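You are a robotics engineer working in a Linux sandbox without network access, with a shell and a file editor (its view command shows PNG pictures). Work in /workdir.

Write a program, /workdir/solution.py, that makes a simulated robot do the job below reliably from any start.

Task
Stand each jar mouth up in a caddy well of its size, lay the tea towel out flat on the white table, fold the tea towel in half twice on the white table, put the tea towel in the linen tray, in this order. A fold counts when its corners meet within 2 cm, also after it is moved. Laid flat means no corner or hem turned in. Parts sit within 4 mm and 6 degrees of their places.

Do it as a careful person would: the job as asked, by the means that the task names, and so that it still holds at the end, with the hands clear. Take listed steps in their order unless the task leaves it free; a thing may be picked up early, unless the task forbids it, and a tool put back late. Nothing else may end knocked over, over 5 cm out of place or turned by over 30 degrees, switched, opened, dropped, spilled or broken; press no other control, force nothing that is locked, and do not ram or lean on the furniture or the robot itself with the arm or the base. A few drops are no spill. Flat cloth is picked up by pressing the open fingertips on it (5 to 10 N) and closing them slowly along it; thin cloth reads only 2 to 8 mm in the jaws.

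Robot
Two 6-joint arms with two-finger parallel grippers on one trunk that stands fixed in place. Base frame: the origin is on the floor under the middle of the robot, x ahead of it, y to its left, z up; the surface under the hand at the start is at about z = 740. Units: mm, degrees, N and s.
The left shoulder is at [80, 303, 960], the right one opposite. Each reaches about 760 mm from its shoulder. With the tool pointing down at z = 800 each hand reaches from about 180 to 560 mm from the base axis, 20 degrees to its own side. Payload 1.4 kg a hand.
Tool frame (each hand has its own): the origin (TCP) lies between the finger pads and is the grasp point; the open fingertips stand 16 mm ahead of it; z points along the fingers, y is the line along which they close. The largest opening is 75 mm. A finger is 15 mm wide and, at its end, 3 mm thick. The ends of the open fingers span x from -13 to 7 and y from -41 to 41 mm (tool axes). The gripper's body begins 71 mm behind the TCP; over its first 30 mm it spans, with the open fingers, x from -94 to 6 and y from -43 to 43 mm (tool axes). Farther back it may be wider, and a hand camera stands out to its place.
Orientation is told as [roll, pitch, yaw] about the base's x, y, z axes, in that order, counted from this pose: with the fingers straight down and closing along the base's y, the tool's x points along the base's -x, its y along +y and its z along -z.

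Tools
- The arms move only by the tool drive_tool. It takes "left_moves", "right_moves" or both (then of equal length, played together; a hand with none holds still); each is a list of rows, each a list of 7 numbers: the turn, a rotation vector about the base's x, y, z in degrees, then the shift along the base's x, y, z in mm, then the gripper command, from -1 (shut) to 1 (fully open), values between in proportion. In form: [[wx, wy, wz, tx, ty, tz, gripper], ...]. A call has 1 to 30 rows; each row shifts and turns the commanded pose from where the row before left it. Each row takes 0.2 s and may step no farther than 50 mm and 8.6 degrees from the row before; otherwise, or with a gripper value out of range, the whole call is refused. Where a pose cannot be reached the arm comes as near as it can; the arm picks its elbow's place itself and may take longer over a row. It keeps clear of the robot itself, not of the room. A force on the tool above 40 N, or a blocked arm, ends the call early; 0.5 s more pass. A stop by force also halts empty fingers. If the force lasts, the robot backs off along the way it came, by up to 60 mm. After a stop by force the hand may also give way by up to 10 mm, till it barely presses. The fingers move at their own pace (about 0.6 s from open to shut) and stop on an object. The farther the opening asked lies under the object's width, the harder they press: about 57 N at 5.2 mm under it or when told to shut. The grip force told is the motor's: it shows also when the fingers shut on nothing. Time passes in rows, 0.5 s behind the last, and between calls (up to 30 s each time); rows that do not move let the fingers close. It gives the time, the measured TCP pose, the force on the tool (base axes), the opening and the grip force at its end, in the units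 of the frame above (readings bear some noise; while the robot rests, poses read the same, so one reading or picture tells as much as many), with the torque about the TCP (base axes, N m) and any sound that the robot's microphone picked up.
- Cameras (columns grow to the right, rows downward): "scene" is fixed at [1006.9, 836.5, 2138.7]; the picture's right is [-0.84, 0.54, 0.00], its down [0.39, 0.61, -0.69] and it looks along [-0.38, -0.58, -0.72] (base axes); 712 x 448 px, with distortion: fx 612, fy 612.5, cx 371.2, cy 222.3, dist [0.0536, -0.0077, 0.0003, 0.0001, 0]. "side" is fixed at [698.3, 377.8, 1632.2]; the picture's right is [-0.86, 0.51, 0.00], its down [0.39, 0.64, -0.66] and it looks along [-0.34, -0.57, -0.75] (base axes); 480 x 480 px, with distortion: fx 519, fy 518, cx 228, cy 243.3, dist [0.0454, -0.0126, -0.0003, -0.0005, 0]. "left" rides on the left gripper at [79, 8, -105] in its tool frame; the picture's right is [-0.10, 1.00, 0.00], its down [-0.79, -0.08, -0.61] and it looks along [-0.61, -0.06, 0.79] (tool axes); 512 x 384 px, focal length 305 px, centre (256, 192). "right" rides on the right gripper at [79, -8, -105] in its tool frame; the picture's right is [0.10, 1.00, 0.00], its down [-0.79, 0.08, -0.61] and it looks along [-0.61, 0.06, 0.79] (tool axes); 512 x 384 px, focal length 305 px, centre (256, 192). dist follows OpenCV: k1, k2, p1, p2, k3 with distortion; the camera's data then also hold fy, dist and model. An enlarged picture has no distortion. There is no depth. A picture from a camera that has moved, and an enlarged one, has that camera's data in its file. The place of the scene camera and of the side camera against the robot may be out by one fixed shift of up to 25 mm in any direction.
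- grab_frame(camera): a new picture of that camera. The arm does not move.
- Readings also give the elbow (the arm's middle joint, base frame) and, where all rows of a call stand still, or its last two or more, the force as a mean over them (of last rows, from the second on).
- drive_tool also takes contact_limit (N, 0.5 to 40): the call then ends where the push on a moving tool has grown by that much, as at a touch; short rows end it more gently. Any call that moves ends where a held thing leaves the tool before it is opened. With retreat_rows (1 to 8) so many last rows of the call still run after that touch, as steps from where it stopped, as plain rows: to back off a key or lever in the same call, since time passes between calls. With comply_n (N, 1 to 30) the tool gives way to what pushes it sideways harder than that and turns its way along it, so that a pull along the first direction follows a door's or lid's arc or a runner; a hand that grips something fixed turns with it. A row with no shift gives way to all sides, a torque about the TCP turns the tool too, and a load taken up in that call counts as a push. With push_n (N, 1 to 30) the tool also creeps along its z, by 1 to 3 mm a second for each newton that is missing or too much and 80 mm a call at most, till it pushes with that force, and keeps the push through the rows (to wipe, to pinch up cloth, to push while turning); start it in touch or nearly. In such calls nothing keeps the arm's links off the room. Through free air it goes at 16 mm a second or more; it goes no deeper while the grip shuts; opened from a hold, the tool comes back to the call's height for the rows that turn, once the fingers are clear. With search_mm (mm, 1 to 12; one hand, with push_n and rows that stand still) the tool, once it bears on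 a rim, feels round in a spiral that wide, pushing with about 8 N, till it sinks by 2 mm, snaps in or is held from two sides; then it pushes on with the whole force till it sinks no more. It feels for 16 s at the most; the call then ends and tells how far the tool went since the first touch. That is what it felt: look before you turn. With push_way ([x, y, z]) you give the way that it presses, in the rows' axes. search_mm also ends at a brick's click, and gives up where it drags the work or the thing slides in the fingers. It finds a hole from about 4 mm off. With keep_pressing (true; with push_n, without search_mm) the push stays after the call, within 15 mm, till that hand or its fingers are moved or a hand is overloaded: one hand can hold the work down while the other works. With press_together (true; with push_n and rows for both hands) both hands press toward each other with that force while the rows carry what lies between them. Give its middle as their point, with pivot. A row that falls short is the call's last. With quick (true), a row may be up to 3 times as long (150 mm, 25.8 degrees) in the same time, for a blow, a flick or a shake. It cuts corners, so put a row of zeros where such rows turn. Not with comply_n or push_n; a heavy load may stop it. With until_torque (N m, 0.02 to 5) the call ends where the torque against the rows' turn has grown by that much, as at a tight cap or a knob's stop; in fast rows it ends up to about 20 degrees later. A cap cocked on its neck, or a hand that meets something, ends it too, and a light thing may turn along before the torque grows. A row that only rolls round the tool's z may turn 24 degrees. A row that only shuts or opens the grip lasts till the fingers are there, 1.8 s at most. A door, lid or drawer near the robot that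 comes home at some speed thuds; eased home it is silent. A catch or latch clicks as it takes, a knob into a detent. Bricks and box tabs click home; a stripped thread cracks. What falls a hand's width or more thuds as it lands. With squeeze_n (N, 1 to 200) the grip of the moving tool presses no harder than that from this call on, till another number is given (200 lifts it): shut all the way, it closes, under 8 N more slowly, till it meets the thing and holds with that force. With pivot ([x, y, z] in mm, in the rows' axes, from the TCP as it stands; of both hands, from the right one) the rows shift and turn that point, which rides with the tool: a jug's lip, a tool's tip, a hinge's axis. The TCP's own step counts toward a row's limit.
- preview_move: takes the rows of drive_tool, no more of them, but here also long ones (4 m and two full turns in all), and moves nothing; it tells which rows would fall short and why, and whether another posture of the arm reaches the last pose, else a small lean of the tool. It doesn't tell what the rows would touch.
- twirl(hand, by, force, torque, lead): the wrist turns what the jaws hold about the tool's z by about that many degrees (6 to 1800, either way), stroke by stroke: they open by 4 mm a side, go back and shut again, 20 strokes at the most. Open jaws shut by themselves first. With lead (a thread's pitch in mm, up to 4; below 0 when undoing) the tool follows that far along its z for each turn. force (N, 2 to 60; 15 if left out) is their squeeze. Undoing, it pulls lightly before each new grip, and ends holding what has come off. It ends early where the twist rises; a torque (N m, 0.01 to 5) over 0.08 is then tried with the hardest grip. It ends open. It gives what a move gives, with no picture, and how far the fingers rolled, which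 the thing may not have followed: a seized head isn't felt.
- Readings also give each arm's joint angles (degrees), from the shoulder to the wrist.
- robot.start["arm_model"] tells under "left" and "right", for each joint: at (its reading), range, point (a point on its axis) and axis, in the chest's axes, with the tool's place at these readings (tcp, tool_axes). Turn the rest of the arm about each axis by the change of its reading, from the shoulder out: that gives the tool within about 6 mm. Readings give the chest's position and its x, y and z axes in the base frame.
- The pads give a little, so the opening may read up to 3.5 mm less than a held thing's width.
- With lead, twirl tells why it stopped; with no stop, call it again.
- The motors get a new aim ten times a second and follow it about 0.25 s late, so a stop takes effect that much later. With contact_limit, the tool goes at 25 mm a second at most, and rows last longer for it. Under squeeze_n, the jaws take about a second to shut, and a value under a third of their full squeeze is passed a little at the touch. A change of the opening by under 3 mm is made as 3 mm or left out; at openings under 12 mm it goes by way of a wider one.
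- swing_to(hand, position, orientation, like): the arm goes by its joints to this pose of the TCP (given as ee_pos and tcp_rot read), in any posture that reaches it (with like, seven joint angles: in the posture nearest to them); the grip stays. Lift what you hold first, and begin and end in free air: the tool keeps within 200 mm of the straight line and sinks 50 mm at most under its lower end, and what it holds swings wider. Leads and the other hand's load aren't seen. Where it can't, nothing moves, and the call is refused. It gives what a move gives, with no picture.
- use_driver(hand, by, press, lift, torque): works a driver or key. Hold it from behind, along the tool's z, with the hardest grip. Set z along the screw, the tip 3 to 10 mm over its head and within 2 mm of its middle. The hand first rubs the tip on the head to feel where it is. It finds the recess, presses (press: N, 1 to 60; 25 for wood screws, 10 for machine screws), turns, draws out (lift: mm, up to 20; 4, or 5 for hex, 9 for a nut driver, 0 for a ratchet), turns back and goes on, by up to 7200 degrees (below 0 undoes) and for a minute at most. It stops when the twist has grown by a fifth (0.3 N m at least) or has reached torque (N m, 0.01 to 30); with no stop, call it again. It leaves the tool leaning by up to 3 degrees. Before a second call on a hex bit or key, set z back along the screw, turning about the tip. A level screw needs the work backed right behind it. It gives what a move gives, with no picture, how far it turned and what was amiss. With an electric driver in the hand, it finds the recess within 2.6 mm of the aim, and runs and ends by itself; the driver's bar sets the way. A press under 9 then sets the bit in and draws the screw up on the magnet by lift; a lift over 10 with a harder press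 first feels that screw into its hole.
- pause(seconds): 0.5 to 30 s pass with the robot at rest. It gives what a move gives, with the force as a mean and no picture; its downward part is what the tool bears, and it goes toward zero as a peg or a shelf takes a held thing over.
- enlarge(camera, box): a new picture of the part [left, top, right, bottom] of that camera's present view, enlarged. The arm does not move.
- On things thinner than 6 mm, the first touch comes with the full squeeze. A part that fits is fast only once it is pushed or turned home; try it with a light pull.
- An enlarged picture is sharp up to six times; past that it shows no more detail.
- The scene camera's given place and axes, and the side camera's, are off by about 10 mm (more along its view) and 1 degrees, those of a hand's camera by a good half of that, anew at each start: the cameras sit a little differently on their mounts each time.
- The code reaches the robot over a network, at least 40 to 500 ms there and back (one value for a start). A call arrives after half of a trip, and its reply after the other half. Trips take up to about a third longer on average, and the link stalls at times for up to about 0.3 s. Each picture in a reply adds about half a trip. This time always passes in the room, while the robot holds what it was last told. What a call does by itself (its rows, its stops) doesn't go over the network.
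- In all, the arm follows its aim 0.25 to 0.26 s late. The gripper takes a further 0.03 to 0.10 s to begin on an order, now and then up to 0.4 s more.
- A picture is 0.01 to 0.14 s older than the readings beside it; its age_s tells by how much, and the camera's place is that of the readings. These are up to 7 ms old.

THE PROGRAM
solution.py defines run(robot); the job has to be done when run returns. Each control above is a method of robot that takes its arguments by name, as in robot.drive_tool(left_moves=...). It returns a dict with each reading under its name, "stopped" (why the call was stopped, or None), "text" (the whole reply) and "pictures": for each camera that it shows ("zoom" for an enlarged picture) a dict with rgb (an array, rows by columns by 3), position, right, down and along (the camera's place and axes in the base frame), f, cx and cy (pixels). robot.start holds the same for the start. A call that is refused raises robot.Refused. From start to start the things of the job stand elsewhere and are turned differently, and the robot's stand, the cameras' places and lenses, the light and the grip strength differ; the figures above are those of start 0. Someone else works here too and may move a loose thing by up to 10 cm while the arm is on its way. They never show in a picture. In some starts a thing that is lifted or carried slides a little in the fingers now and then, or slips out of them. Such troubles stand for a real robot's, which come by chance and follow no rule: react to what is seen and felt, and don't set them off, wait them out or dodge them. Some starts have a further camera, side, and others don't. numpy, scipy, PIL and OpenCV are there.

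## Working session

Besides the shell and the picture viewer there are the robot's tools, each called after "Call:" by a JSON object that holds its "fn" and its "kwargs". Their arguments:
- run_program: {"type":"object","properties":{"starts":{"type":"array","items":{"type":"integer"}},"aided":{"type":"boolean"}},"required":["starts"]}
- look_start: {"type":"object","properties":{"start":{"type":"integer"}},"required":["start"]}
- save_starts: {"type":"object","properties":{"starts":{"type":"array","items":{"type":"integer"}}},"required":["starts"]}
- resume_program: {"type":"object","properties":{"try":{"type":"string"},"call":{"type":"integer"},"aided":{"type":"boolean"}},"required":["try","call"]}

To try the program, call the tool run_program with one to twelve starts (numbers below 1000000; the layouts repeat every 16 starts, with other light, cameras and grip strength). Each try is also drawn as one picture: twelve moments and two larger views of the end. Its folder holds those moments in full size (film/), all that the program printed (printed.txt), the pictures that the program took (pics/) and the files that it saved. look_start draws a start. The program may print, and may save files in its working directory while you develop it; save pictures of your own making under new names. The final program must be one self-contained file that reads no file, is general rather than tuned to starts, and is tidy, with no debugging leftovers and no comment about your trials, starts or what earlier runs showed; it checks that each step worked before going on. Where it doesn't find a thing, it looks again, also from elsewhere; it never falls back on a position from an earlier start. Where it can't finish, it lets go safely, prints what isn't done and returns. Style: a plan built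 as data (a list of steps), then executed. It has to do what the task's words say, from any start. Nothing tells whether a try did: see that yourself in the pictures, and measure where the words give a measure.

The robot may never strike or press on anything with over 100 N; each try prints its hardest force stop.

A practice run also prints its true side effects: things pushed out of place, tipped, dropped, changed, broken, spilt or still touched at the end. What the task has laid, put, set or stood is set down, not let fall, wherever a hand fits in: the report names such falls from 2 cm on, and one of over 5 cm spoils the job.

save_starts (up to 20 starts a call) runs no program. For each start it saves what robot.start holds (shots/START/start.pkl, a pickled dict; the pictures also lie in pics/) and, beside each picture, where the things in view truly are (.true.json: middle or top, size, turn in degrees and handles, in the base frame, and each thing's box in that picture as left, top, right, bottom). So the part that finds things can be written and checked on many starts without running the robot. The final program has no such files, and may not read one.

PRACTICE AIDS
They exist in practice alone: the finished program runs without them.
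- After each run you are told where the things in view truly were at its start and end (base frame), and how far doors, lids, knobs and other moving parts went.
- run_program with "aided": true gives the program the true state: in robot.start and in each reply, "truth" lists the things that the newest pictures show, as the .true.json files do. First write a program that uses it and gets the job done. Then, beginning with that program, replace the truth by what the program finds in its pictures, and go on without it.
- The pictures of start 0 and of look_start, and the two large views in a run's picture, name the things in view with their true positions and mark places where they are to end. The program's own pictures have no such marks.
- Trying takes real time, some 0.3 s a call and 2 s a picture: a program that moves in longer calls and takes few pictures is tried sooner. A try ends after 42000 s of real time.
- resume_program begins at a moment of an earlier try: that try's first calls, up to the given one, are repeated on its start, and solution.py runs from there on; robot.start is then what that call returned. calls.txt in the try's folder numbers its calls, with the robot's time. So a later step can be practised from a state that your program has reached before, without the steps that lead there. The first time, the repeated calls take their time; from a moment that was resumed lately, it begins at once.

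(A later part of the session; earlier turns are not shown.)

```bash
cd /workdir; python3 dev/sum.py 091 | cut -c1-210
```

```text
== 091_start49

   STEP find the things on the table r0
   STEP stand the jars in the caddy r102
   STEP lay the tea towel out flat r655
    t279 a0.21 r30 o0.24 > TOP_LAYER c2.7
    t306 a0.38 r145 o0.42 > TOP_LAYER c4.0
    t332 a0.58 r28 o0.6 > TOP_LAYER c10.2
    t366 a0.63 r29 o0.66 > TOP_LAYER c3.7
    t411 a0.66 r29 o0.67 > TOP_LAYER c16.9 !!the fingers do not catch the tow
    t473 a0.70 r51 o0.71 > TOP_LAYER c5.7
    t504 a0.63 r15 o0.65 > CORNER c2.1
    t536 a0.99 r33 o0.98 err[3 38 2 3] z[1 1 1 17] > CORNER c2.8
    t570 a1.01 r26 o0.99 err[4 32 3 3] z[1 1 1 13]
   ENOUGH r3155 c115

   END ma r3155 c115
== 091_start50

   STEP find the things on the table r0
   STEP stand the jars in the caddy r113
   END ma r192 c10
== 091_start51

   STEP find the things on the table r0
   STEP stand the jars in the caddy r102
   STEP lay the tea towel out flat r355
    t164 a0.16 r66 o0.22 > TOP_LAYER c6.6
    t190 a0.44 r132 o0.48 > TOP_LAYER c5.1
    t224 a0.83 r27 o0.84 > TOP_LAYER c3.9
    t263 a0.95 r28 o0.95 err[3 6 3 40] z[14 1 8 1] > TOP_LAYER c6.2
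    t302 a0.67 r28 o0.69 > TOP_LAYER c3.8
    t343 a0.76 r38 o0.79 > CORNER c5.5
    t377 a0.68 r11 o0.69 > TOP_LAYER c3.7
    t419 a0.98 r19 o0.97 err[7 19 6 6] z[5 1 1 2] > CORNER c6.3
    t450 a0.65 r26 o0.7 > CORNER c3.7
    t488 a0.91 r39 o0.92 err[0 15 5 63] z[4 1 19 1] > TOP_LAYER c19.4
    t519 a0.94 r27 o0.95 err[5 24 9 39] z[1 1 8 1]
   STEP FAILED the tea towel does not come to lie flat r3074
   STEP lay the tea towel out flat r3086
   ENOUGH r3103 c131

   END ma r3103 c131
== 091_start52

   STEP find the things on the table r0
   STEP stand the jars in the caddy r112
   STEP lay the tea towel out flat r425
    t178 a0.20 r35 o0.27 > TOP_LAYER c4.1
    t204 a0.40 r47 o0.45 > TOP_LAYER c5.6
    t231 a0.40 r20 o0.46 > TOP_LAYER c5.2
    t263 a0.58 r22 o0.62 > TOP_LAYER c5.4
    t290 a0.56 r45 o0.61 > TOP_LAYER c6.1
    t316 a0.48 r62 o0.51 > TOP_LAYER c3.8
    t354 a0.60 r20 o0.62 > TOP_LAYER c5.2
    t377 a0.48 r21 o0.52 > TOP_LAYER c4.3
    t402 a0.55 r13 o0.58
   ENOUGH r3022 c80

   END ma r3022 c80
== 091_start53

   STEP find the things on the table r0
   STEP FAILED the linen tray is not in sight r88
   STEP find the things on the table r97
   STEP stand the jars in the caddy r193
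   STEP lay the tea towel out flat r441
    t228 a0.24 r66 o0.24 > TOP_LAYER c19.9
    t256 a0.55 r49 o0.57 > TOP_LAYER c11.1 !!a move fell short: left hand out
    t280 a0.46 r45 o0.47 > TOP_LAYER c18.9
   STEP FAILED the tea towel is not in sight r1731
   STEP lay the tea towel out flat r1786
   STEP FAILED the tea towel is not in sight r1982
   END ma r2012 c62
== 091_start54

   STEP find the things on the table r0
   STEP stand the jars in the caddy r112
   STEP lay the tea towel out flat r426
    t179 a0.20 r51 o0.24 > TOP_LAYER c2.3
    t204 a0.43 r118 o0.48 > TOP_LAYER c6.1
    t238 a0.93 r11 o0.95 err[5 7 1 6] z[8 5 1 1] > CORNER c3.7
    t280 a1.00 r9 o0.99 err[3 6 4 8] z[6 7 1 2]
   STEP fold the tea towel in half r1361 > MIDDLE c1.0
    t319 a0.51 r13 o0.51 gaps[9 6 314 315 312 317]
   STEP fold the tea towel in half again r1564 > RESTING_TOUCH c4.7
    t341 a0.45 r18 o0.48 gaps[9 7 307 307 305 309] > NUDGE c31.0
    t360 a0.44 r15 o0.48 gaps[13 7 304 308 302 310] > NUDGE c31.1
    t379 a0.44 r11 o0.48 gaps[16 7 304 309 303 311] > NUDGE c31.0
    t398 a0.45 r18 o0.48 gaps[19 6 305 309 304 311]
   STEP FAILED the corners of the folded tea towel do not meet r1914
   STEP lay the tea towel out flat r1921 > TOP_LAYER c9.5
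    t438 a0.43 r45 o0.47 > TOP_LAYER c2.8
    t473 a0.68 r23 o0.7 > CORNER c6.1
    t506 a0.92 r14 o0.93 err[5 17 10 7] z[1 1 18 1]
   ENOUGH r3015 c109

   END ma r3015 c109
== 091_start55

   STEP find the things on the table r0
   STEP stand the jars in the caddy r120
   STEP lay the tea towel out flat r447
    t174 a0.17 r31 o0.23 > TOP_LAYER c3.3
    t199 a0.45 r24 o0.5 > TOP_LAYER c7.8
    t222 a0.49 r55 o0.54 > TOP_LAYER c2.8
    t256 a0.54 r148 o0.57 > TOP_LAYER c6.2
    t289 a0.62 r64 o0.66 > TOP_LAYER c2.6
    t322 a0.59 r148 o0.61 > TOP_LAYER c3.5
    t345 a0.93 r52 o0.93 err[25 11 3 94] z[1 1 1 1] > CORNER c9.1
    t378 a0.69 r23 o0.73 > TOP_LAYER c6.5
    t415 a0.74 r25 o0.76 > TOP_LAYER c6.7
    t464 a0.49 r34 o0.52
   ENOUGH r3192 c93

   END ma r3192 c93
== 091_start56

   STEP find the things on the table r0
   STEP stand the jars in the caddy r181
   STEP lay the tea towel out flat r507
    t268 a0.22 r30 o0.25 > TOP_LAYER c3.4
    t295 a0.28 r115 o0.32 > TOP_LAYER c3.3
    t322 a0.57 r152 o0.6 > TOP_LAYER c6.6
    t347 a0.68 r20 o0.7 > TOP_LAYER c3.8
    t378 a0.77 r21 o0.78 > TOP_LAYER c3.4
    t414 a0.90 r14 o0.9 err[40 13 8 34] z[1 1 1 14] > TOP_LAYER c8.2
    t458 a0.67 r24 o0.69 > TOP_LAYER c4.7
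    t489 a0.72 r25 o0.74 > TOP_LAYER c6.3
    t523 a0.62 r38 o0.65 > TOP_LAYER c4.5
    t559 a0.58 r31 o0.62 > TOP_LAYER c9.0
    t583 a0.55 r16 o0.57
   STEP FAILED the tea towel does not come to lie flat r3235
   STEP lay the tea towel out flat r3245
   ENOUGH r3245 c120

   END ma r3245 c120
== 091_start57

   STEP find the things on the table r0
   STEP stand the jars in the caddy r128
   STEP lay the tea towel out flat r446
    t185 a0.19 r61 o0.23 > TOP_LAYER c4.7
    t211 a0.45 r151 o0.48 > TOP_LAYER c3.9
    t236 a0.58 r45 o0.62 > TOP_LAYER c6.6
    t261 a0.51 r29 o0.54 > TOP_LAYER c4.7
    t297 a0.91 r37 o0.9 err[10 6 8 78] z[1 3 4 1] > CORNER c4.1
    t335 a0.97 r28 o0.96 err[4 16 3 52] z[1 10 13 1] > TOP_LAYER c8.6
    t363 a0.67 r28 o0.69 > CORNER c5.0
    t401 a0.99 r13 o0.98 err[12 8 6 2] z[2 7 1 1] > CORNER c5.7
    t432 a0.93 r21 o0.92 err[8 11 3 9] z[1 6 1 1] > CORNER c13.9
    t469 a0.75 r49 o0.76 > TOP_LAYER c4.0
    t502 a0.95 r37 o0.95 err[23 11 8 60] z[1 14 1 3]
   STEP FAILED the tea towel does not come to lie flat r3244
   STEP lay the tea towel out flat r3257
   ENOUGH r3276 c128

   END ma r3276 c128
== 091_start58

   STEP find the things on the table r0
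   STEP stand the jars in the caddy r110
   STEP lay the tea towel out flat r424
    t189 a0.18 r16 o0.22 > TOP_LAYER c3.4
    t215 a0.34 r137 o0.38 > TOP_LAYER c7.9
    t239 a0.60 r78 o0.63 > TOP_LAYER c3.8
    t265 a0.57 r38 o0.62 > TOP_LAYER c6.3
    t289 a0.59 r32 o0.61 > TOP_LAYER c3.8
    t312 a0.76 r50 o0.78 > CORNER c3.9
    t346 a0.90 r14 o0.89 err[2 6 8 1] z[1 1 8 1] > CORNER c11.8
    t381 a0.62 r21 o0.66 > TOP_LAYER c3.1
    t403 a0.90 r14 o0.91 err[13 8 4 12] z[1 1 3 1] > CORNER c4.4
    t434 a0.84 r47 o0.85 > TOP_LAYER c3.8
    t474 a0.76 r44 o0.78
   STEP FAILED the tea towel does not come to lie flat r2895
   STEP lay the tea towel out flat r2906 > CORNER c3.5
    t511 a0.88 r48 o0.88
   ENOUGH r3135 c135

   END ma r3135 c135
== 091_start59

   STEP find the things on the table r0
   STEP stand the jars in the caddy r152
   STEP lay the tea towel out flat r420
    t208 a0.20 r57 o0.25 > TOP_LAYER c7.6
    t238 a0.49 r189 o0.59 > TOP_LAYER c11.3
    t285 a1.00 r16 o0.99 err[2 23 5 2] z[4 12 1 1] > CORNER c7.6
    t317 a0.79 r26 o0.81 > CORNER c7.3
    t352 a0.68 r36 o0.71 > CORNER c7.3
    t386 a0.56 r36 o0.6 > TOP_LAYER c16.4
    t417 a0.53 r173 o0.58 > TOP_LAYER c13.6
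    t441 a0.83 r41 o0.85 > TOP_LAYER c8.1
    t481 a0.89 r35 o0.91 err[5 47 5 7] z[7 1 15 8] > TOP_LAYER c15.8
    t516 a0.96 r21 o0.97 err[4 17 16 28] z[4 14 4 9]
   ENOUGH r3044 c122

   END ma r3044 c122
== 091_start60

   STEP find the things on the table r0
   STEP stand the jars in the caddy r110
   STEP lay the tea towel out flat r403
    t169 a0.16 r23 o0.23 > TOP_LAYER c5.8
    t196 a0.45 r142 o0.49 > TOP_LAYER c2.7
    t218 a0.83 r13 o0.83 > CORNER c4.9
    t258 a0.91 r63 o0.91 err[30 9 3 71] z[1 1 1 1] > CORNER c2.2
    t293 a0.88 r23 o0.89 err[52 9 8 30] z[1 1 1 1] > TOP_LAYER c4.5
    t334 a0.86 r32 o0.87 > TOP_LAYER c2.3
    t375 a0.25 r108 o0.32 > TOP_LAYER c5.5
    t401 a0.31 r32 o0.37 > TOP_LAYER c5.7
    t427 a0.47 r117 o0.51 > TOP_LAYER c5.0
    t450 a0.40 r93 o0.44 > TOP_LAYER c4.7
    t488 a0.32 r140 o0.37
   STEP FAILED the tea towel does not come to lie flat r3177
   STEP lay the tea towel out flat r3190
   ENOUGH r3190 c120

   END ma r3190 c120
```

```bash
cd /workdir; python3 dev/sum.py 076 | cut -c1-170
```

```text
== 076_start32

   STEP find the things on the table r0
   STEP stand the jars in the caddy r100
   STEP lay the tea towel out flat r347
    t179 a0.19 r30 o0.23 > TIP c3.5
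    t199 a0.35 r41 o0.39 > TIP c8.5
    t224 a0.50 r187 o0.53 > TIP c9.0
   STEP FAILED the tea towel is not in sight r938
   STEP lay the tea towel out flat r948
   STEP FAILED the tea towel is not in sight r990
   END ma r997 c65
== 076_start33

   STEP find the things on the table r0
   STEP stand the jars in the caddy r97
   STEP lay the tea towel out flat r376
    t176 a0.21 r23 o0.24 > TOP_LAYER c2.9
    t209 a0.51 r161 o0.55 > CORNER c7.3
    t231 a0.98 r9 o0.98 err[13 4 4 3] z[-2 1 1 8]
   STEP fold the tea towel in half r670 > MIDDLE c1.2
    t265 a0.49 r23 o0.51 gaps[24 18 310 300 324 286]
   STEP fold the tea towel in half again r803 > RESTING_TOUCH c3.5
    t288 a0.48 r17 o0.51 gaps[24 18 312 302 326 289] > HOOK c20.1
    t348 a0.25 r10 o0.26 gaps[40 16 27 47 32 33]
   STEP put the tea towel in the linen tray r1263 > TOWING c4.1
    t383 a0.21 r16 o0.25 gaps[41 29 18 45 31 39]
   STEP take the hands clear r1393
   END ma r1401 c71
== 076_start34

   STEP find the things on the table r0
   STEP stand the jars in the caddy r89
   STEP lay the tea towel out flat r312
    t166 a0.19 r29 o0.24 > TOP_LAYER c3.7
    t192 a0.38 r112 o0.42 > CORNER c7.2
    t227 a1.00 r9 o0.98 err[6 7 2 2] z[5 1 1 2]
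   STEP fold the tea towel in half r691 > MIDDLE c1.0
    t261 a0.52 r10 o0.51 gaps[11 9 315 314 317 313]
   STEP fold the tea towel in half again r841 > RESTING_TOUCH c3.9
    t281 a0.48 r8 o0.5 gaps[12 9 308 310 311 308] > HOOK c18.6
    t343 a0.24 r10 o0.27 gaps[39 12 14 20 23 28]
   STEP put the tea towel in the linen tray r1285 > TOWING c3.3
    t384 a0.19 r8 o0.26 gaps[11 14 51 38 39 51]
   STEP take the hands clear r1450
   END ma r1454 c67
== 076_start35

   STEP find the things on the table r0
   STEP stand the jars in the caddy r87
   STEP lay the tea towel out flat r311
    t177 a0.16 r74 o0.22 > TIP c5.4
    t202 a0.30 r97 o0.36 > TIP c6.4
    t227 a0.23 r87 o0.3 > TIP c6.2
    t251 a0.23 r85 o0.26 > TIP c5.9
    t275 a0.21 r93 o0.25 > TIP c6.0
    t299 a0.15 r69 o0.2 > TIP c7.5
    t326 a0.25 r99 o0.3 > TIP c4.8
    t350 a0.18 r69 o0.25 > TIP c5.8
    t375 a0.19 r17 o0.26 > TOP_LAYER c5.1
    t403 a0.24 r21 o0.3 gaps[275 121 18 210 110 289] > TIP c6.1
    t437 a0.31 r82 o0.38
   STEP FAILED the tea towel does not come to lie flat r2134
   STEP lay the tea towel out flat r2141 > TIP c4.5
    t465 a0.35 r39 o0.38 gaps[357 127 42 246 128 335] > TIP c6.0
    t491 a0.44 r27 o0.47 > TOP_LAYER c7.7
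    t514 a0.83 r39 o0.83 > CORNER c4.2
    t537 a0.80 r34 o0.82 > CORNER c7.4
    t562 a0.61 r35 o0.64 > CORNER c4.1
    t585 a0.81 r29 o0.82 > CORNER c7.3
    t610 a0.71 r23 o0.71 > CORNER c4.1
    t637 a0.74 r34 o0.76 > CORNER c7.3
    t659 a0.73 r15 o0.75 > CORNER c4.1
    t688 a0.65 r46 o0.68
   STEP FAILED the tea towel does not come to lie flat r3571
   END ma r3580 c176
== 076_start36

   STEP find the things on the table r0
   STEP stand the jars in the caddy r100
   STEP lay the tea towel out flat r347
    t173 a0.19 r35 o0.27 > TIP c4.3
    t200 a0.30 r89 o0.34 > TIP c5.0
    t228 a0.56 r175 o0.58 > CORNER c3.9
    t251 a0.98 r10 o0.98 err[7 4 2 5] z[10 3 1 1]
   STEP fold the tea towel in half r875 > RESTING_TOUCH c4.0
    t274 a0.97 r15 o0.97 err[10 3 4 5] z[5 4 1 1] > MIDDLE c1.5
    t304 a0.49 r14 o0.51 gaps[16 23 315 311 302 323]
   STEP fold the tea towel in half again r1146 > RESTING_TOUCH c3.7
    t325 a0.44 r16 o0.49 gaps[17 24 311 307 299 319]
   STEP FAILED the corners of the second fold do not meet r1245
   STEP lay the tea towel out flat r1253 > TOP_LAYER c12.9
    t360 a0.72 r23 o0.76 > CORNER c9.2
    t390 a0.73 r50 o0.77 > CORNER c4.3
    t414 a0.84 r30 o0.86 > CORNER c7.6 !!the fingers do not catch the tow
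    t465 a0.85 r29 o0.85 > CORNER c5.2
    t488 a0.78 r19 o0.79 > CORNER c7.2
    t520 a0.74 r25 o0.76 > CORNER c4.1
    t549 a0.82 r35 o0.83 > CORNER c7.7 !!the fingers do not catch the tow
    t604 a0.78 r39 o0.8 > CORNER c5.3
    t631 a0.77 r39 o0.78 > CORNER c7.8
    t657 a0.63 r21 o0.65
   STEP FAILED the tea towel does not come to lie flat r2955
   STEP lay the tea towel out flat r2963 > CORNER c2.2
    t688 a0.90 r14 o0.9 err[11 7 10 19] z[13 1 1 1] > CORNER c6.9
    t717 a0.87 r22 o0.87 > CORNER c4.1
    t745 a0.89 r27 o0.89 err[19 8 13 49] z[2 15 1 1] > CORNER c19.0
    t768 a0.79 r49 o0.82 > CORNER c4.1
    t793 a0.77 r35 o0.8 > TIP c3.8
    t818 a0.50 r120 o0.55 > CORNER c7.9
    t844 a0.96 r17 o0.95 err[4 3 17 34] z[10 5 1 1]
   STEP fold the tea towel in half r4057 > MIDDLE c1.4
    t878 a0.50 r12 o0.49 gaps[9 35 297 307 313 292]
   STEP fold the tea towel in half again r4201 > RESTING_TOUCH c3.9
    t901 a0.44 r16 o0.48 gaps[18 35 297 297 312 283]
   STEP FAILED the corners of the second fold do not meet r4287
   STEP lay the tea towel out flat r4298 > TOP_LAYER c15.9
    t954 a0.36 r42 o0.42 gaps[42 107 197 230 265 169] > TIP c3.5
    t979 a0.31 r47 o0.38 > TIP c6.4
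    t1003 a0.25 r102 o0.3 > TIP c4.1
    t1027 a0.27 r92 o0.34 > TIP c4.1
    t1051 a0.45 r107 o0.51 > CORNER c8.7
    t1075 a0.69 r46 o0.72 > CORNER c4.1 !!the tea towel has been moved
    t1090 a0.71 r42 o0.72 > CORNER c4.1 !!the tea towel has been moved
    t1105 a0.68 r31 o0.72 > CORNER c4.1 !!the tea towel has been moved
    t1120 a0.69 r33 o0.72 > CORNER c4.1 !!the tea towel has been moved
    t1135 a0.69 r33 o0.72
   STEP FAILED the tea towel does not come to lie flat r5493
   END ma r5498 c340
== 076_start37

   STEP find the things on the table r0
   STEP stand the jars in the caddy r100
   STEP lay the tea towel out flat r354
    t184 a0.18 r54 o0.24 > TIP c4.9
    t212 a0.56 r144 o0.59 > CORNER c5.0
    t234 a0.83 r35 o0.83 > CORNER c27.4
    t273 a0.77 r28 o0.79 > CORNER c7.4
    t295 a0.98 r30 o0.97 err[7 36 11 12] z[9 1 5 1] > CORNER c16.1
    t319 a0.88 r25 o0.88 > CORNER c2.2
    t342 a0.99 r20 o0.99 err[9 12 5 20] z[11 1 6 1] > CORNER c10.2
    t369 a0.83 r17 o0.83 > CORNER c2.3
    t395 a1.00 r18 o0.99 err[1 10 0 5] z[10 4 2 1]
   STEP fold the tea towel in half r1629 > RESTING_TOUCH c3.0
    t415 a0.73 r18 o0.76
   STEP FAILED the corners of the first fold do not meet r1725
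   STEP lay the tea towel out flat r1735 > CORNER c7.8
    t450 a0.97 r17 o0.97 err[4 7 7 27] z[16 9 2 1]
   STEP fold the tea towel in half r1862 > MIDDLE c1.6
    t482 a0.49 r15 o0.51 gaps[24 30 302 309 331 281]
   STEP fold the tea towel in half again r1999 > RESTING_TOUCH c3.8
    t505 a0.46 r12 o0.48 gaps[23 33 290 298 319 269] > HOOK c23.0
    t571 a0.24 r15 o0.28 gaps[48 26 51 44 26 42]
   STEP put the tea towel in the linen tray r2417 > TOWING c3.2
    t617 a0.20 r18 o0.25 gaps[48 30 47 71 43 52]
   STEP take the hands clear r2644
   END ma r2651 c149
== 076_start38

   STEP find the things on the table r0
   STEP stand the jars in the caddy r105
   STEP lay the tea towel out flat r417
    t211 a0.20 r42 o0.24 > TIP c2.2
    t236 a0.22 r83 o0.28 > TIP c4.1
    t261 a0.87 r17 o0.86 > CORNER c8.1
    t292 a0.81 r21 o0.84 > CORNER c4.2
    t321 a0.99 r20 o0.99 err[1 10 3 1] z[2 11 1 1] > CORNER c8.2
    t351 a0.85 r36 o0.87 > CORNER c4.2
    t373 a0.99 r15 o0.99 err[11 9 3 7] z[1 1 1 1]
   STEP fold the tea towel in half r1378 > MIDDLE c1.0
    t407 a0.48 r11 o0.5 gaps[9 16 311 309 318 302]
   STEP fold the tea towel in half again r1537 > RESTING_TOUCH c3.8
    t431 a0.47 r15 o0.49 gaps[10 18 308 307 317 298] > HOOK c19.0 !!the fingers do not catch the tow
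    t528 a0.45 r13 o0.49 gaps[18 18 292 291 301 283] > HOOK c17.4
    t594 a0.23 r15 o0.28 gaps[27 6 30 21 31 24]
   STEP put the tea towel in the linen tray r2448 > TOWING c3.7
    t636 a0.19 r22 o0.27 gaps[28 6 117 99 120 96]
   STEP take the hands clear r2657
   END ma r2664 c118
== 076_start39

   STEP find the things on the table r0
   STEP stand the jars in the caddy r98
   STEP lay the tea towel out flat r458
    t230 a0.17 r38 o0.23 > TIP c3.1
    t256 a0.53 r156 o0.58 > CORNER c7.6
    t281 a0.60 r22 o0.63 > TOP_LAYER c4.9
    t309 a0.53 r39 o0.57 > CORNER c7.1 !!the fingers do not catch the tow
    t356 a0.53 r25 o0.58 > TOP_LAYER c2.9
    t383 a0.48 r158 o0.53 > CORNER c7.1
    t409 a0.61 r21 o0.64 > TOP_LAYER c5.0
    t437 a0.81 r31 o0.84 > CORNER c8.2
    t459 a0.99 r17 o0.99 err[6 2 5 24] z[1 1 11 1] VETO > CORNER c4.4
    t488 a0.96 r15 o0.97 err[8 4 6 13] z[13 1 8 1] > CORNER c8.4
    t516 a0.88 r23 o0.87
   STEP FAILED the tea towel does not come to lie flat r2026
   STEP lay the tea towel out flat r2034 > CORNER c4.2
    t547 a0.99 r16 o1.0 err[10 8 5 9] z[1 1 9 1]
   STEP fold the tea towel in half r2143 > MIDDLE c1.0
    t583 a0.48 r26 o0.5 gaps[25 22 303 311 300 312]
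   STEP FAILED the corners of the first fold do not meet r2297
   STEP lay the tea towel out flat r2306 > TOP_LAYER c7.2
    t619 a0.41 r23 o0.44 gaps[44 40 266 282 252 291] > CORNER c4.2
    t649 a0.46 r46 o0.48 > CORNER c7.2
    t673 a0.31 r113 o0.38 > TIP c2.7
    t697 a0.76 r13 o0.78 > CORNER c4.9
    t726 a0.78 r13 o0.81 > CORNER c7.1
    t757 a0.69 r25 o0.73 > CORNER c4.1
    t779 a0.77 r15 o0.78 > CORNER c7.1
    t811 a0.64 r23 o0.67 > CORNER c4.2
    t842 a0.78 r17 o0.81 > CORNER c7.1
    t874 a0.75 r23 o0.78
   STEP FAILED the tea towel does not come to lie flat r3849
   END ma r3857 c188
== 076_start40

   STEP find the things on the table r0
   STEP stand the jars in the caddy r103
   STEP lay the tea towel out flat r447
    t244 a0.20 r23 o0.25 > TOP_LAYER c2.7
    t286 a0.57 r32 o0.61 > CORNER c4.3
    t308 a0.96 r27 o0.97 err[9 3 3 39] z[1 11 1 1] > CORNER c2.0
    t331 a0.95 r21 o0.97 err[5 11 4 15] z[5 12 7 1] > CORNER c4.6
    t358 a0.94 r22 o0.96 err[15 6 8 35] z[1 11 4 4] > CORNER c2.1
    t387 a0.98 r16 o0.99 err[4 8 6 11] z[4 11 8 24] VETO > CORNER c4.6
    t416 a0.96 r32 o0.97 err[10 10 5 56] z[2 16 1 1] > CORNER c4.3
    t441 a0.87 r26 o0.89 err[5 11 34 25] z[2 16 1 6] > CORNER c4.0
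    t463 a1.00 r20 o1.0 err[7 8 7 29] z[3 16 1 1] VETO > CORNER c2.1
    t492 a0.97 r16 o0.98 err[7 9 4 26] z[2 15 4 1] > CORNER c4.7
    t522 a0.90 r26 o0.92 err[38 15 7 27] z[1 19 1 1]
   STEP FAILED the tea towel does not come to lie flat r1805
   STEP lay the tea towel out flat r1812 > CORNER c2.0
    t548 a0.98 r17 o0.98 err[9 7 3 18] z[3 17 7 1]
   STEP fold the tea towel in half r1933 > RESTING_TOUCH c2.9
    t568 a0.97 r24 o0.97 err[10 15 3 17] z[4 17 7 1]
   STEP FAILED the corners of the first fold do not meet r2012
   STEP lay the tea towel out flat r2018 > CORNER c5.0
    t601 a0.97 r17 o0.98 err[7 7 11 22] z[2 15 7 1] > CORNER c8.4
    t630 a0.75 r35 o0.78 > CORNER c4.1
    t654 a0.91 r54 o0.94 err[1 14 11 77] z[6 27 8 1] > CORNER c8.8
    t680 a0.64 r81 o0.68 > CORNER c4.1
    t704 a0.97 r22 o0.97 err[6 7 5 28] z[8 8 2 1] > CORNER c8.3
    t734 a0.98 r18 o0.99 err[4 11 5 6] z[10 12 2 13]
   STEP fold the tea towel in half r2880 > MIDDLE c1.1
    t765 a0.48 r12 o0.52 gaps[89 20 305 258 316 245]
   STEP fold the tea towel in half again r3006 > RESTING_TOUCH c3.8
    t787 a0.47 r16 o0.51 gaps[93 24 304 258 314 245] > HOOK c17.3
    t858 a0.29 r41 o0.34
   STEP FAILED the corners of the second fold do not meet r3458
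   STEP lay the tea towel out flat r3467 > TIP c2.9
    t885 a0.27 r52 o0.34 > TIP c4.9
    t909 a0.31 r34 o0.37 gaps[223 288 83 10 217 295] > TIP c4.5
    t934 a0.32 r45 o0.36 > TIP c3.7
    t960 a0.44 r75 o0.47 > TIP c3.5
    t986 a0.40 r119 o0.46 > CORNER c4.2
    t1009 a0.64 r131 o0.67 > CORNER c4.1
    t1031 a0.91 r36 o0.94 err[4 61 7 5] z[1 12 6 6] > CORNER c4.0
    t1055 a0.95 r40 o0.96 err[4 61 7 8] z[1 6 3 6] > CORNER c4.2
    t1077 a0.84 r25 o0.85 > CORNER c4.0
    t1101 a0.96 r36 o0.97 err[6 50 11 10] z[1 10 2 2]
   STEP FAILED the tea towel does not come to lie flat r5012
   END ma r5020 c280
== 076_start43

   STEP find the things on the table r0
   STEP stand the jars in the caddy r119
   STEP lay the tea towel out flat r344
    t198 a0.20 r47 o0.25 > TIP c19.5
    t226 a0.35 r169 o0.39 > CORNER c13.9
    t266 a0.63 r40 o0.66 > TIP c3.5
    t286 a0.32 r91 o0.36 > CORNER c10.3
    t330 a0.22 r89 o0.27 > TIP c17.6
    t358 a0.19 r52 o0.24 > TIP c1.8
    t379 a0.31 r28 o0.36 > TOP_LAYER c14.6 !!a move fell short: left hand out
    t409 a0.17 r32 o0.25 > TIP c9.2
    t437 a0.23 r71 o0.28 > TIP c11.6
    t462 a0.30 r118 o0.37 > TIP c18.3
    t495 a0.24 r29 o0.3
   STEP FAILED the tea towel does not come to lie flat r2462
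   STEP lay the tea towel out flat r2470 > TOP_LAYER c2.5
    t518 a0.23 r105 o0.29 > TIP c19.0
    t545 a0.38 r115 o0.44 > TIP c3.1
    t565 a0.28 r90 o0.33 > TIP c21.2
    t594 a0.30 r89 o0.36 > TIP c3.1
    t614 a0.31 r94 o0.38 > CORNER c6.1
    t636 a0.28 r117 o0.36 > TIP c21.7
    t662 a0.28 r41 o0.37 > TIP c2.3
    t682 a0.31 r70 o0.37 > TIP c20.8
    t710 a0.36 r154 o0.44 > TIP c2.4
    t732 a0.28 r42 o0.35
   STEP FAILED the tea towel does not come to lie flat r4145
   END ma r4153 c270
== 076_start45

   STEP find the things on the table r0
   STEP stand the jars in the caddy r106
   STEP lay the tea towel out flat r374
    t189 a0.21 r44 o0.24 > TIP c19.9
    t214 a0.20 r68 o0.24 > TIP c7.6
    t250 a0.20 r83 o0.4 > TIP c15.1 !!swing_to was refused: it found n
   STEP FAILED swing_to was refused: it found no way there; not r1173
   STEP lay the tea towel out flat r1178
   STEP FAILED swing_to was refused: it found no way there; not r1184
   END ma r1188 c57
== 076_start47

   STEP find the things on the table r0
   STEP stand the jars in the caddy r109
   STEP lay the tea towel out flat r385
    t180 a0.21 r53 o0.26 > TIP c6.7
    t206 a0.43 r121 o0.46 > CORNER c5.9
    t228 a0.84 r13 o0.84 > CORNER c5.9
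    t257 a0.91 r21 o0.9 err[11 12 5 37] z[1 1 1 1] > CORNER c2.8
    t284 a1.01 r17 o0.99 err[2 12 13 8] z[1 1 1 4]
   STEP fold the tea towel in half r1045 > RESTING_TOUCH c2.0
    t304 a0.81 r33 o0.82
   STEP FAILED the corners of the first fold do not meet r1142
   STEP lay the tea towel out flat r1153 > CORNER c6.1
    t330 a0.98 r8 o0.96 err[12 5 5 8] z[4 1 1 6]
   STEP fold the tea towel in half r1294 > MIDDLE c1.3
    t362 a0.55 r13 o0.55 gaps[38 31 314 307 317 308]
   STEP fold the tea towel in half again r1484 > RESTING_TOUCH c3.8
    t384 a0.50 r11 o0.53 gaps[38 31 305 295 307 297] > HOOK c21.4 !!a move fell short: right hand ou !!a move fell short: right hand ou
    t415 a0.50 r10 o0.53 gaps[38 31 305 295 307 297] > HOOK c21.6
    t473 a0.24 r21 o0.28 gaps[72 65 29 31 91 49]
   STEP put the tea towel in the linen tray r1956 > TOWING c4.0
    t505 a0.16 r12 o0.26 gaps[30 55 30 81 77 48]
   STEP FAILED the folds have come apart r2084
   STEP lay the tea towel out flat r2094 > TOP_LAYER c3.8
    t536 a0.26 r86 o0.31 > CORNER c9.3
    t560 a0.41 r17 o0.43 gaps[13 33 283 297 304 275] > TOP_LAYER c6.1
    t603 a0.89 r21 o0.89 err[23 15 4 33] z[1 11 8 2] > CORNER c10.5
    t630 a0.82 r23 o0.83 > CORNER c5.6
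    t659 a0.94 r28 o0.92 err[25 13 4 13] z[1 12 9 8] > CORNER c10.5
    t681 a0.94 r24 o0.94 err[17 11 2 22] z[1 10 9 1] > CORNER c5.6
    t711 a0.94 r18 o0.93 err[5 12 4 25] z[1 11 2 1] > CORNER c10.5
    t740 a0.88 r21 o0.88 > CORNER c5.6
    t769 a0.96 r24 o0.94 err[10 14 4 16] z[1 10 3 6] > CORNER c10.5
    t796 a0.97 r12 o0.96 err[12 8 7 16] z[1 12 10 1]
   STEP fold the tea towel in half r3881 > MIDDLE c1.6
    t827 a0.49 r9 o0.5 gaps[10 18 305 306 310 300]
   STEP fold the tea towel in half again r4034 > RESTING_TOUCH c4.1
    t849 a0.46 r9 o0.48 gaps[9 21 298 297 301 293] > HOOK c19.6
    t913 a0.21 r15 o0.24 gaps[36 6 50 44 51 41]
   STEP put the tea towel in the linen tray r4546 > TOWING c3.1
    t945 a0.18 r39 o0.28 gaps[29 23 81 68 64 77]
   STEP FAILED the tea towel is out of reach r4661
   STEP lay the tea towel out flat r4674
    t959 a0.18 r40 o0.28 gaps[29 23 81 68 64 77] > TIP c4.0
    t979 a0.30 r45 o0.36 > TIP c5.2
    t1003 a0.54 r52 o0.58 > CORNER c5.7
    t1029 a0.79 r50 o0.83 > CORNER c9.6
    t1053 a0.71 r36 o0.74 > CORNER c5.7
    t1076 a0.85 r24 o0.87 > CORNER c4.7
    t1106 a0.97 r37 o0.95 err[2 26 8 27] z[3 13 1 1] > CORNER c3.0
    t1132 a1.00 r36 o0.97 err[2 29 12 8] z[1 3 1 1] > CORNER c5.4
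    t1159 a0.88 r33 o0.88 > CORNER c2.8
    t1183 a0.95 r29 o0.94 err[3 35 4 10] z[3 1 1 8] > CORNER c5.2
    t1206 a0.85 r28 o0.85
   STEP FAILED the tea towel does not come to lie flat r6169
   STEP lay the tea towel out flat r6181 > CORNER c2.8
    t1234 a1.00 r25 o0.98 err[7 20 8 13] z[2 10 1 11] > CORNER c5.4
    t1264 a0.88 r21 o0.87 > CORNER c2.8
    t1290 a1.00 r15 o0.98 err[4 15 6 6] z[2 11 1 1]
   STEP fold the tea towel in half r6764
   ENOUGH r6779 c397

   END ma r6779 c397
```

```bash
cd /workdir; cat dev/pick.py; grep -n "HAUL\|see_towel" runs/091_start51/out.txt | cut -c1-330; python3 dev/pick.py 6 091 51:224,263,302,343,377,419,450,488,519 57:297,335,363,401,432,469,502 56:378,414
```

```text
# pick.py COLS RUN start:tag,tag ...
import sys,os,cv2,numpy as np
cols=int(sys.argv[1]); run=sys.argv[2]; ims=[]; H=min(449,1560//cols)
for a in sys.argv[3:]:
    s,tags=a.split(':')
    for t in tags.split(','):
        im=cv2.imread(f'/workdir/runs/{run}_start{s}/t{t}.png'); cv2.putText(im,f's{s}',(60,16),0,.6,(0,0,200),2); ims.append(cv2.resize(im,(H,H),interpolation=cv2.INTER_AREA))
ims+=[0*ims[0]]*(-len(ims)%cols); cv2.imwrite('/workdir/view/a.png',np.vstack([np.hstack(ims[i:i+cols]) for i in range(0,len(ims),cols)]))
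29:[164 270s r367 c14] see_towel ('t164', 'area 0.16 seen 1.00 rag 66', 'sides', array([136., 235., 136., 235.]), 'true', [123, 193, 128, 94, 95, 248], array([ 1., 24., 83.,  1.]), 'err', array([123.,  65.,  89.,   5.]), 0.22)
30:[164 270s r373 c19] HAUL Haul TOP_LAYER c6.6 gap32 turn21 r [ 539 -126]>[ 677 -131] l [573  50]>[602 295]
35:[190 341s r733 c22] see_towel ('t190', 'area 0.44 seen 1.00 rag 132', 'sides', array([259., 298., 259., 298.]), 'true', [222, 242, 310, 103, 188, 345], array([ 5., 12.,  1.,  2.]), 'err', array([  6.,  51., 153.,  13.]), 0.48)
36:[190 341s r738 c27] HAUL Haul TOP_LAYER c5.1 gap64 turn27 l [566 218]>[290 129] r [462  16]>[ 290 -135]
44:[224 420s r1040 c30] see_towel ('t224', 'area 0.83 seen 1.00 rag 27', 'sides', array([284., 360., 314., 321.]), 'true', [346, 293, 266, 298, 407, 442], array([16.,  1.,  1.,  1.]), 'err', array([13.,  5., 40., 12.]), 0.84)
48:[232 439s r1066 c38] HAUL Haul TOP_LAYER c3.9 gap64 turn-4 r [ 599 -107]>[ 662 -134] l [584 115]>[662 130]
53:[263 523s r1337 c41] see_towel ('t263', 'area 0.95 seen 1.00 rag 28', 'sides', array([316., 382., 285., 385.]), 'true', [376, 360, 280, 281, 473, 452], array([14.,  1.,  8.,  1.]), 'err', array([ 3.,  6.,  3., 40.]), 0.95)
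57:[271 544s r1365 c53] HAUL Haul TOP_LAYER c6.2 gap41 turn-2 l [312 124]>[290 129] r [318 -93]>[ 290 -135]
65:[302 616s r1620 c55] see_towel ('t302', 'area 0.67 seen 1.00 rag 28', 'sides', array([249., 296., 305., 294.]), 'true', [305, 274, 213, 304, 393, 377], array([3., 1., 5., 5.]), 'err', array([31.,  8.,  4., 22.]), 0.69)
69:[310 637s r1646 c63] HAUL Haul TOP_LAYER c3.8 gap63 turn-5 r [ 564 -100]>[ 662 -134] l [545 123]>[662 130]
74:[343 720s r1984 c66] see_towel ('t343', 'area 0.76 seen 1.00 rag 38', 'sides', array([262., 338., 240., 403.]), 'true', [307, 388, 270, 267, 444, 430], array([4., 1., 1., 1.]), 'err', array([16., 43., 11., 13.]), 0.79)
79:[353 741s r2011 c75] HAUL Haul CORNER c5.5 gap57 turn-15 l [312  59]>[290 129] r [ 362 -134]>[ 290 -135]
86:[377 801s r2173 c78] see_towel ('t377', 'area 0.68 seen 1.00 rag 11', 'sides', array([285., 298., 274., 287.]), 'true', [266, 278, 298, 297, 410, 396], array([1., 1., 1., 1.]), 'err', array([13., 23.,  8.,  9.]), 0.69)
91:[387 823s r2204 c88] HAUL Haul TOP_LAYER c3.7 gap51 turn-1 r [ 544 -117]>[ 662 -134] l [540 112]>[662 130]
96:[419 908s r2499 c91] see_towel ('t419', 'area 0.98 seen 1.00 rag 19', 'sides', array([310., 384., 308., 386.]), 'true', [373, 393, 309, 296, 497, 478], array([5., 1., 1., 2.]), 'err', array([ 7., 19.,  6.,  6.]), 0.97)
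100:[427 927s r2529 c104] HAUL Haul CORNER c6.3 gap86 turn-1 l [303 111]>[290 129] r [ 306 -130]>[ 290 -135]
107:[450 989s r2658 c106] see_towel ('t450', 'area 0.65 seen 1.00 rag 26', 'sides', array([277., 283., 297., 275.]), 'true', [286, 277, 290, 311, 402, 421], array([14.,  1.,  1.,  1.]), 'err', array([27., 10.,  6., 13.]), 0.7)
114:[464 1017s r2692 c116] HAUL Haul CORNER c3.7 gap68 turn-4 r [ 556 -122]>[ 662 -134] l [541 112]>[662 130]
121:[488 1076s r2833 c119] see_towel ('t488', 'area 0.91 seen 1.00 rag 39', 'sides', array([391., 294., 358., 303.]), 'true', [376, 311, 267, 295, 478, 402], array([ 4.,  1., 19.,  1.]), 'err', array([ 0., 15.,  5., 63.]), 0.92)
125:[496 1097s r2858 c127] HAUL Haul TOP_LAYER c19.4 gap42 turn-77 l [ 332 -119]>[301 162] r [ 650 -133]>[ 361 -175]
130:[519 1161s r3074 c130] see_towel ('t519', 'area 0.94 seen 1.00 rag 27', 'sides', array([372., 312., 370., 308.]), 'true', [376, 343, 285, 280, 489, 422], array([1., 1., 8., 1.]), 'err', array([ 5., 24.,  9., 39.]), 0.95)
```

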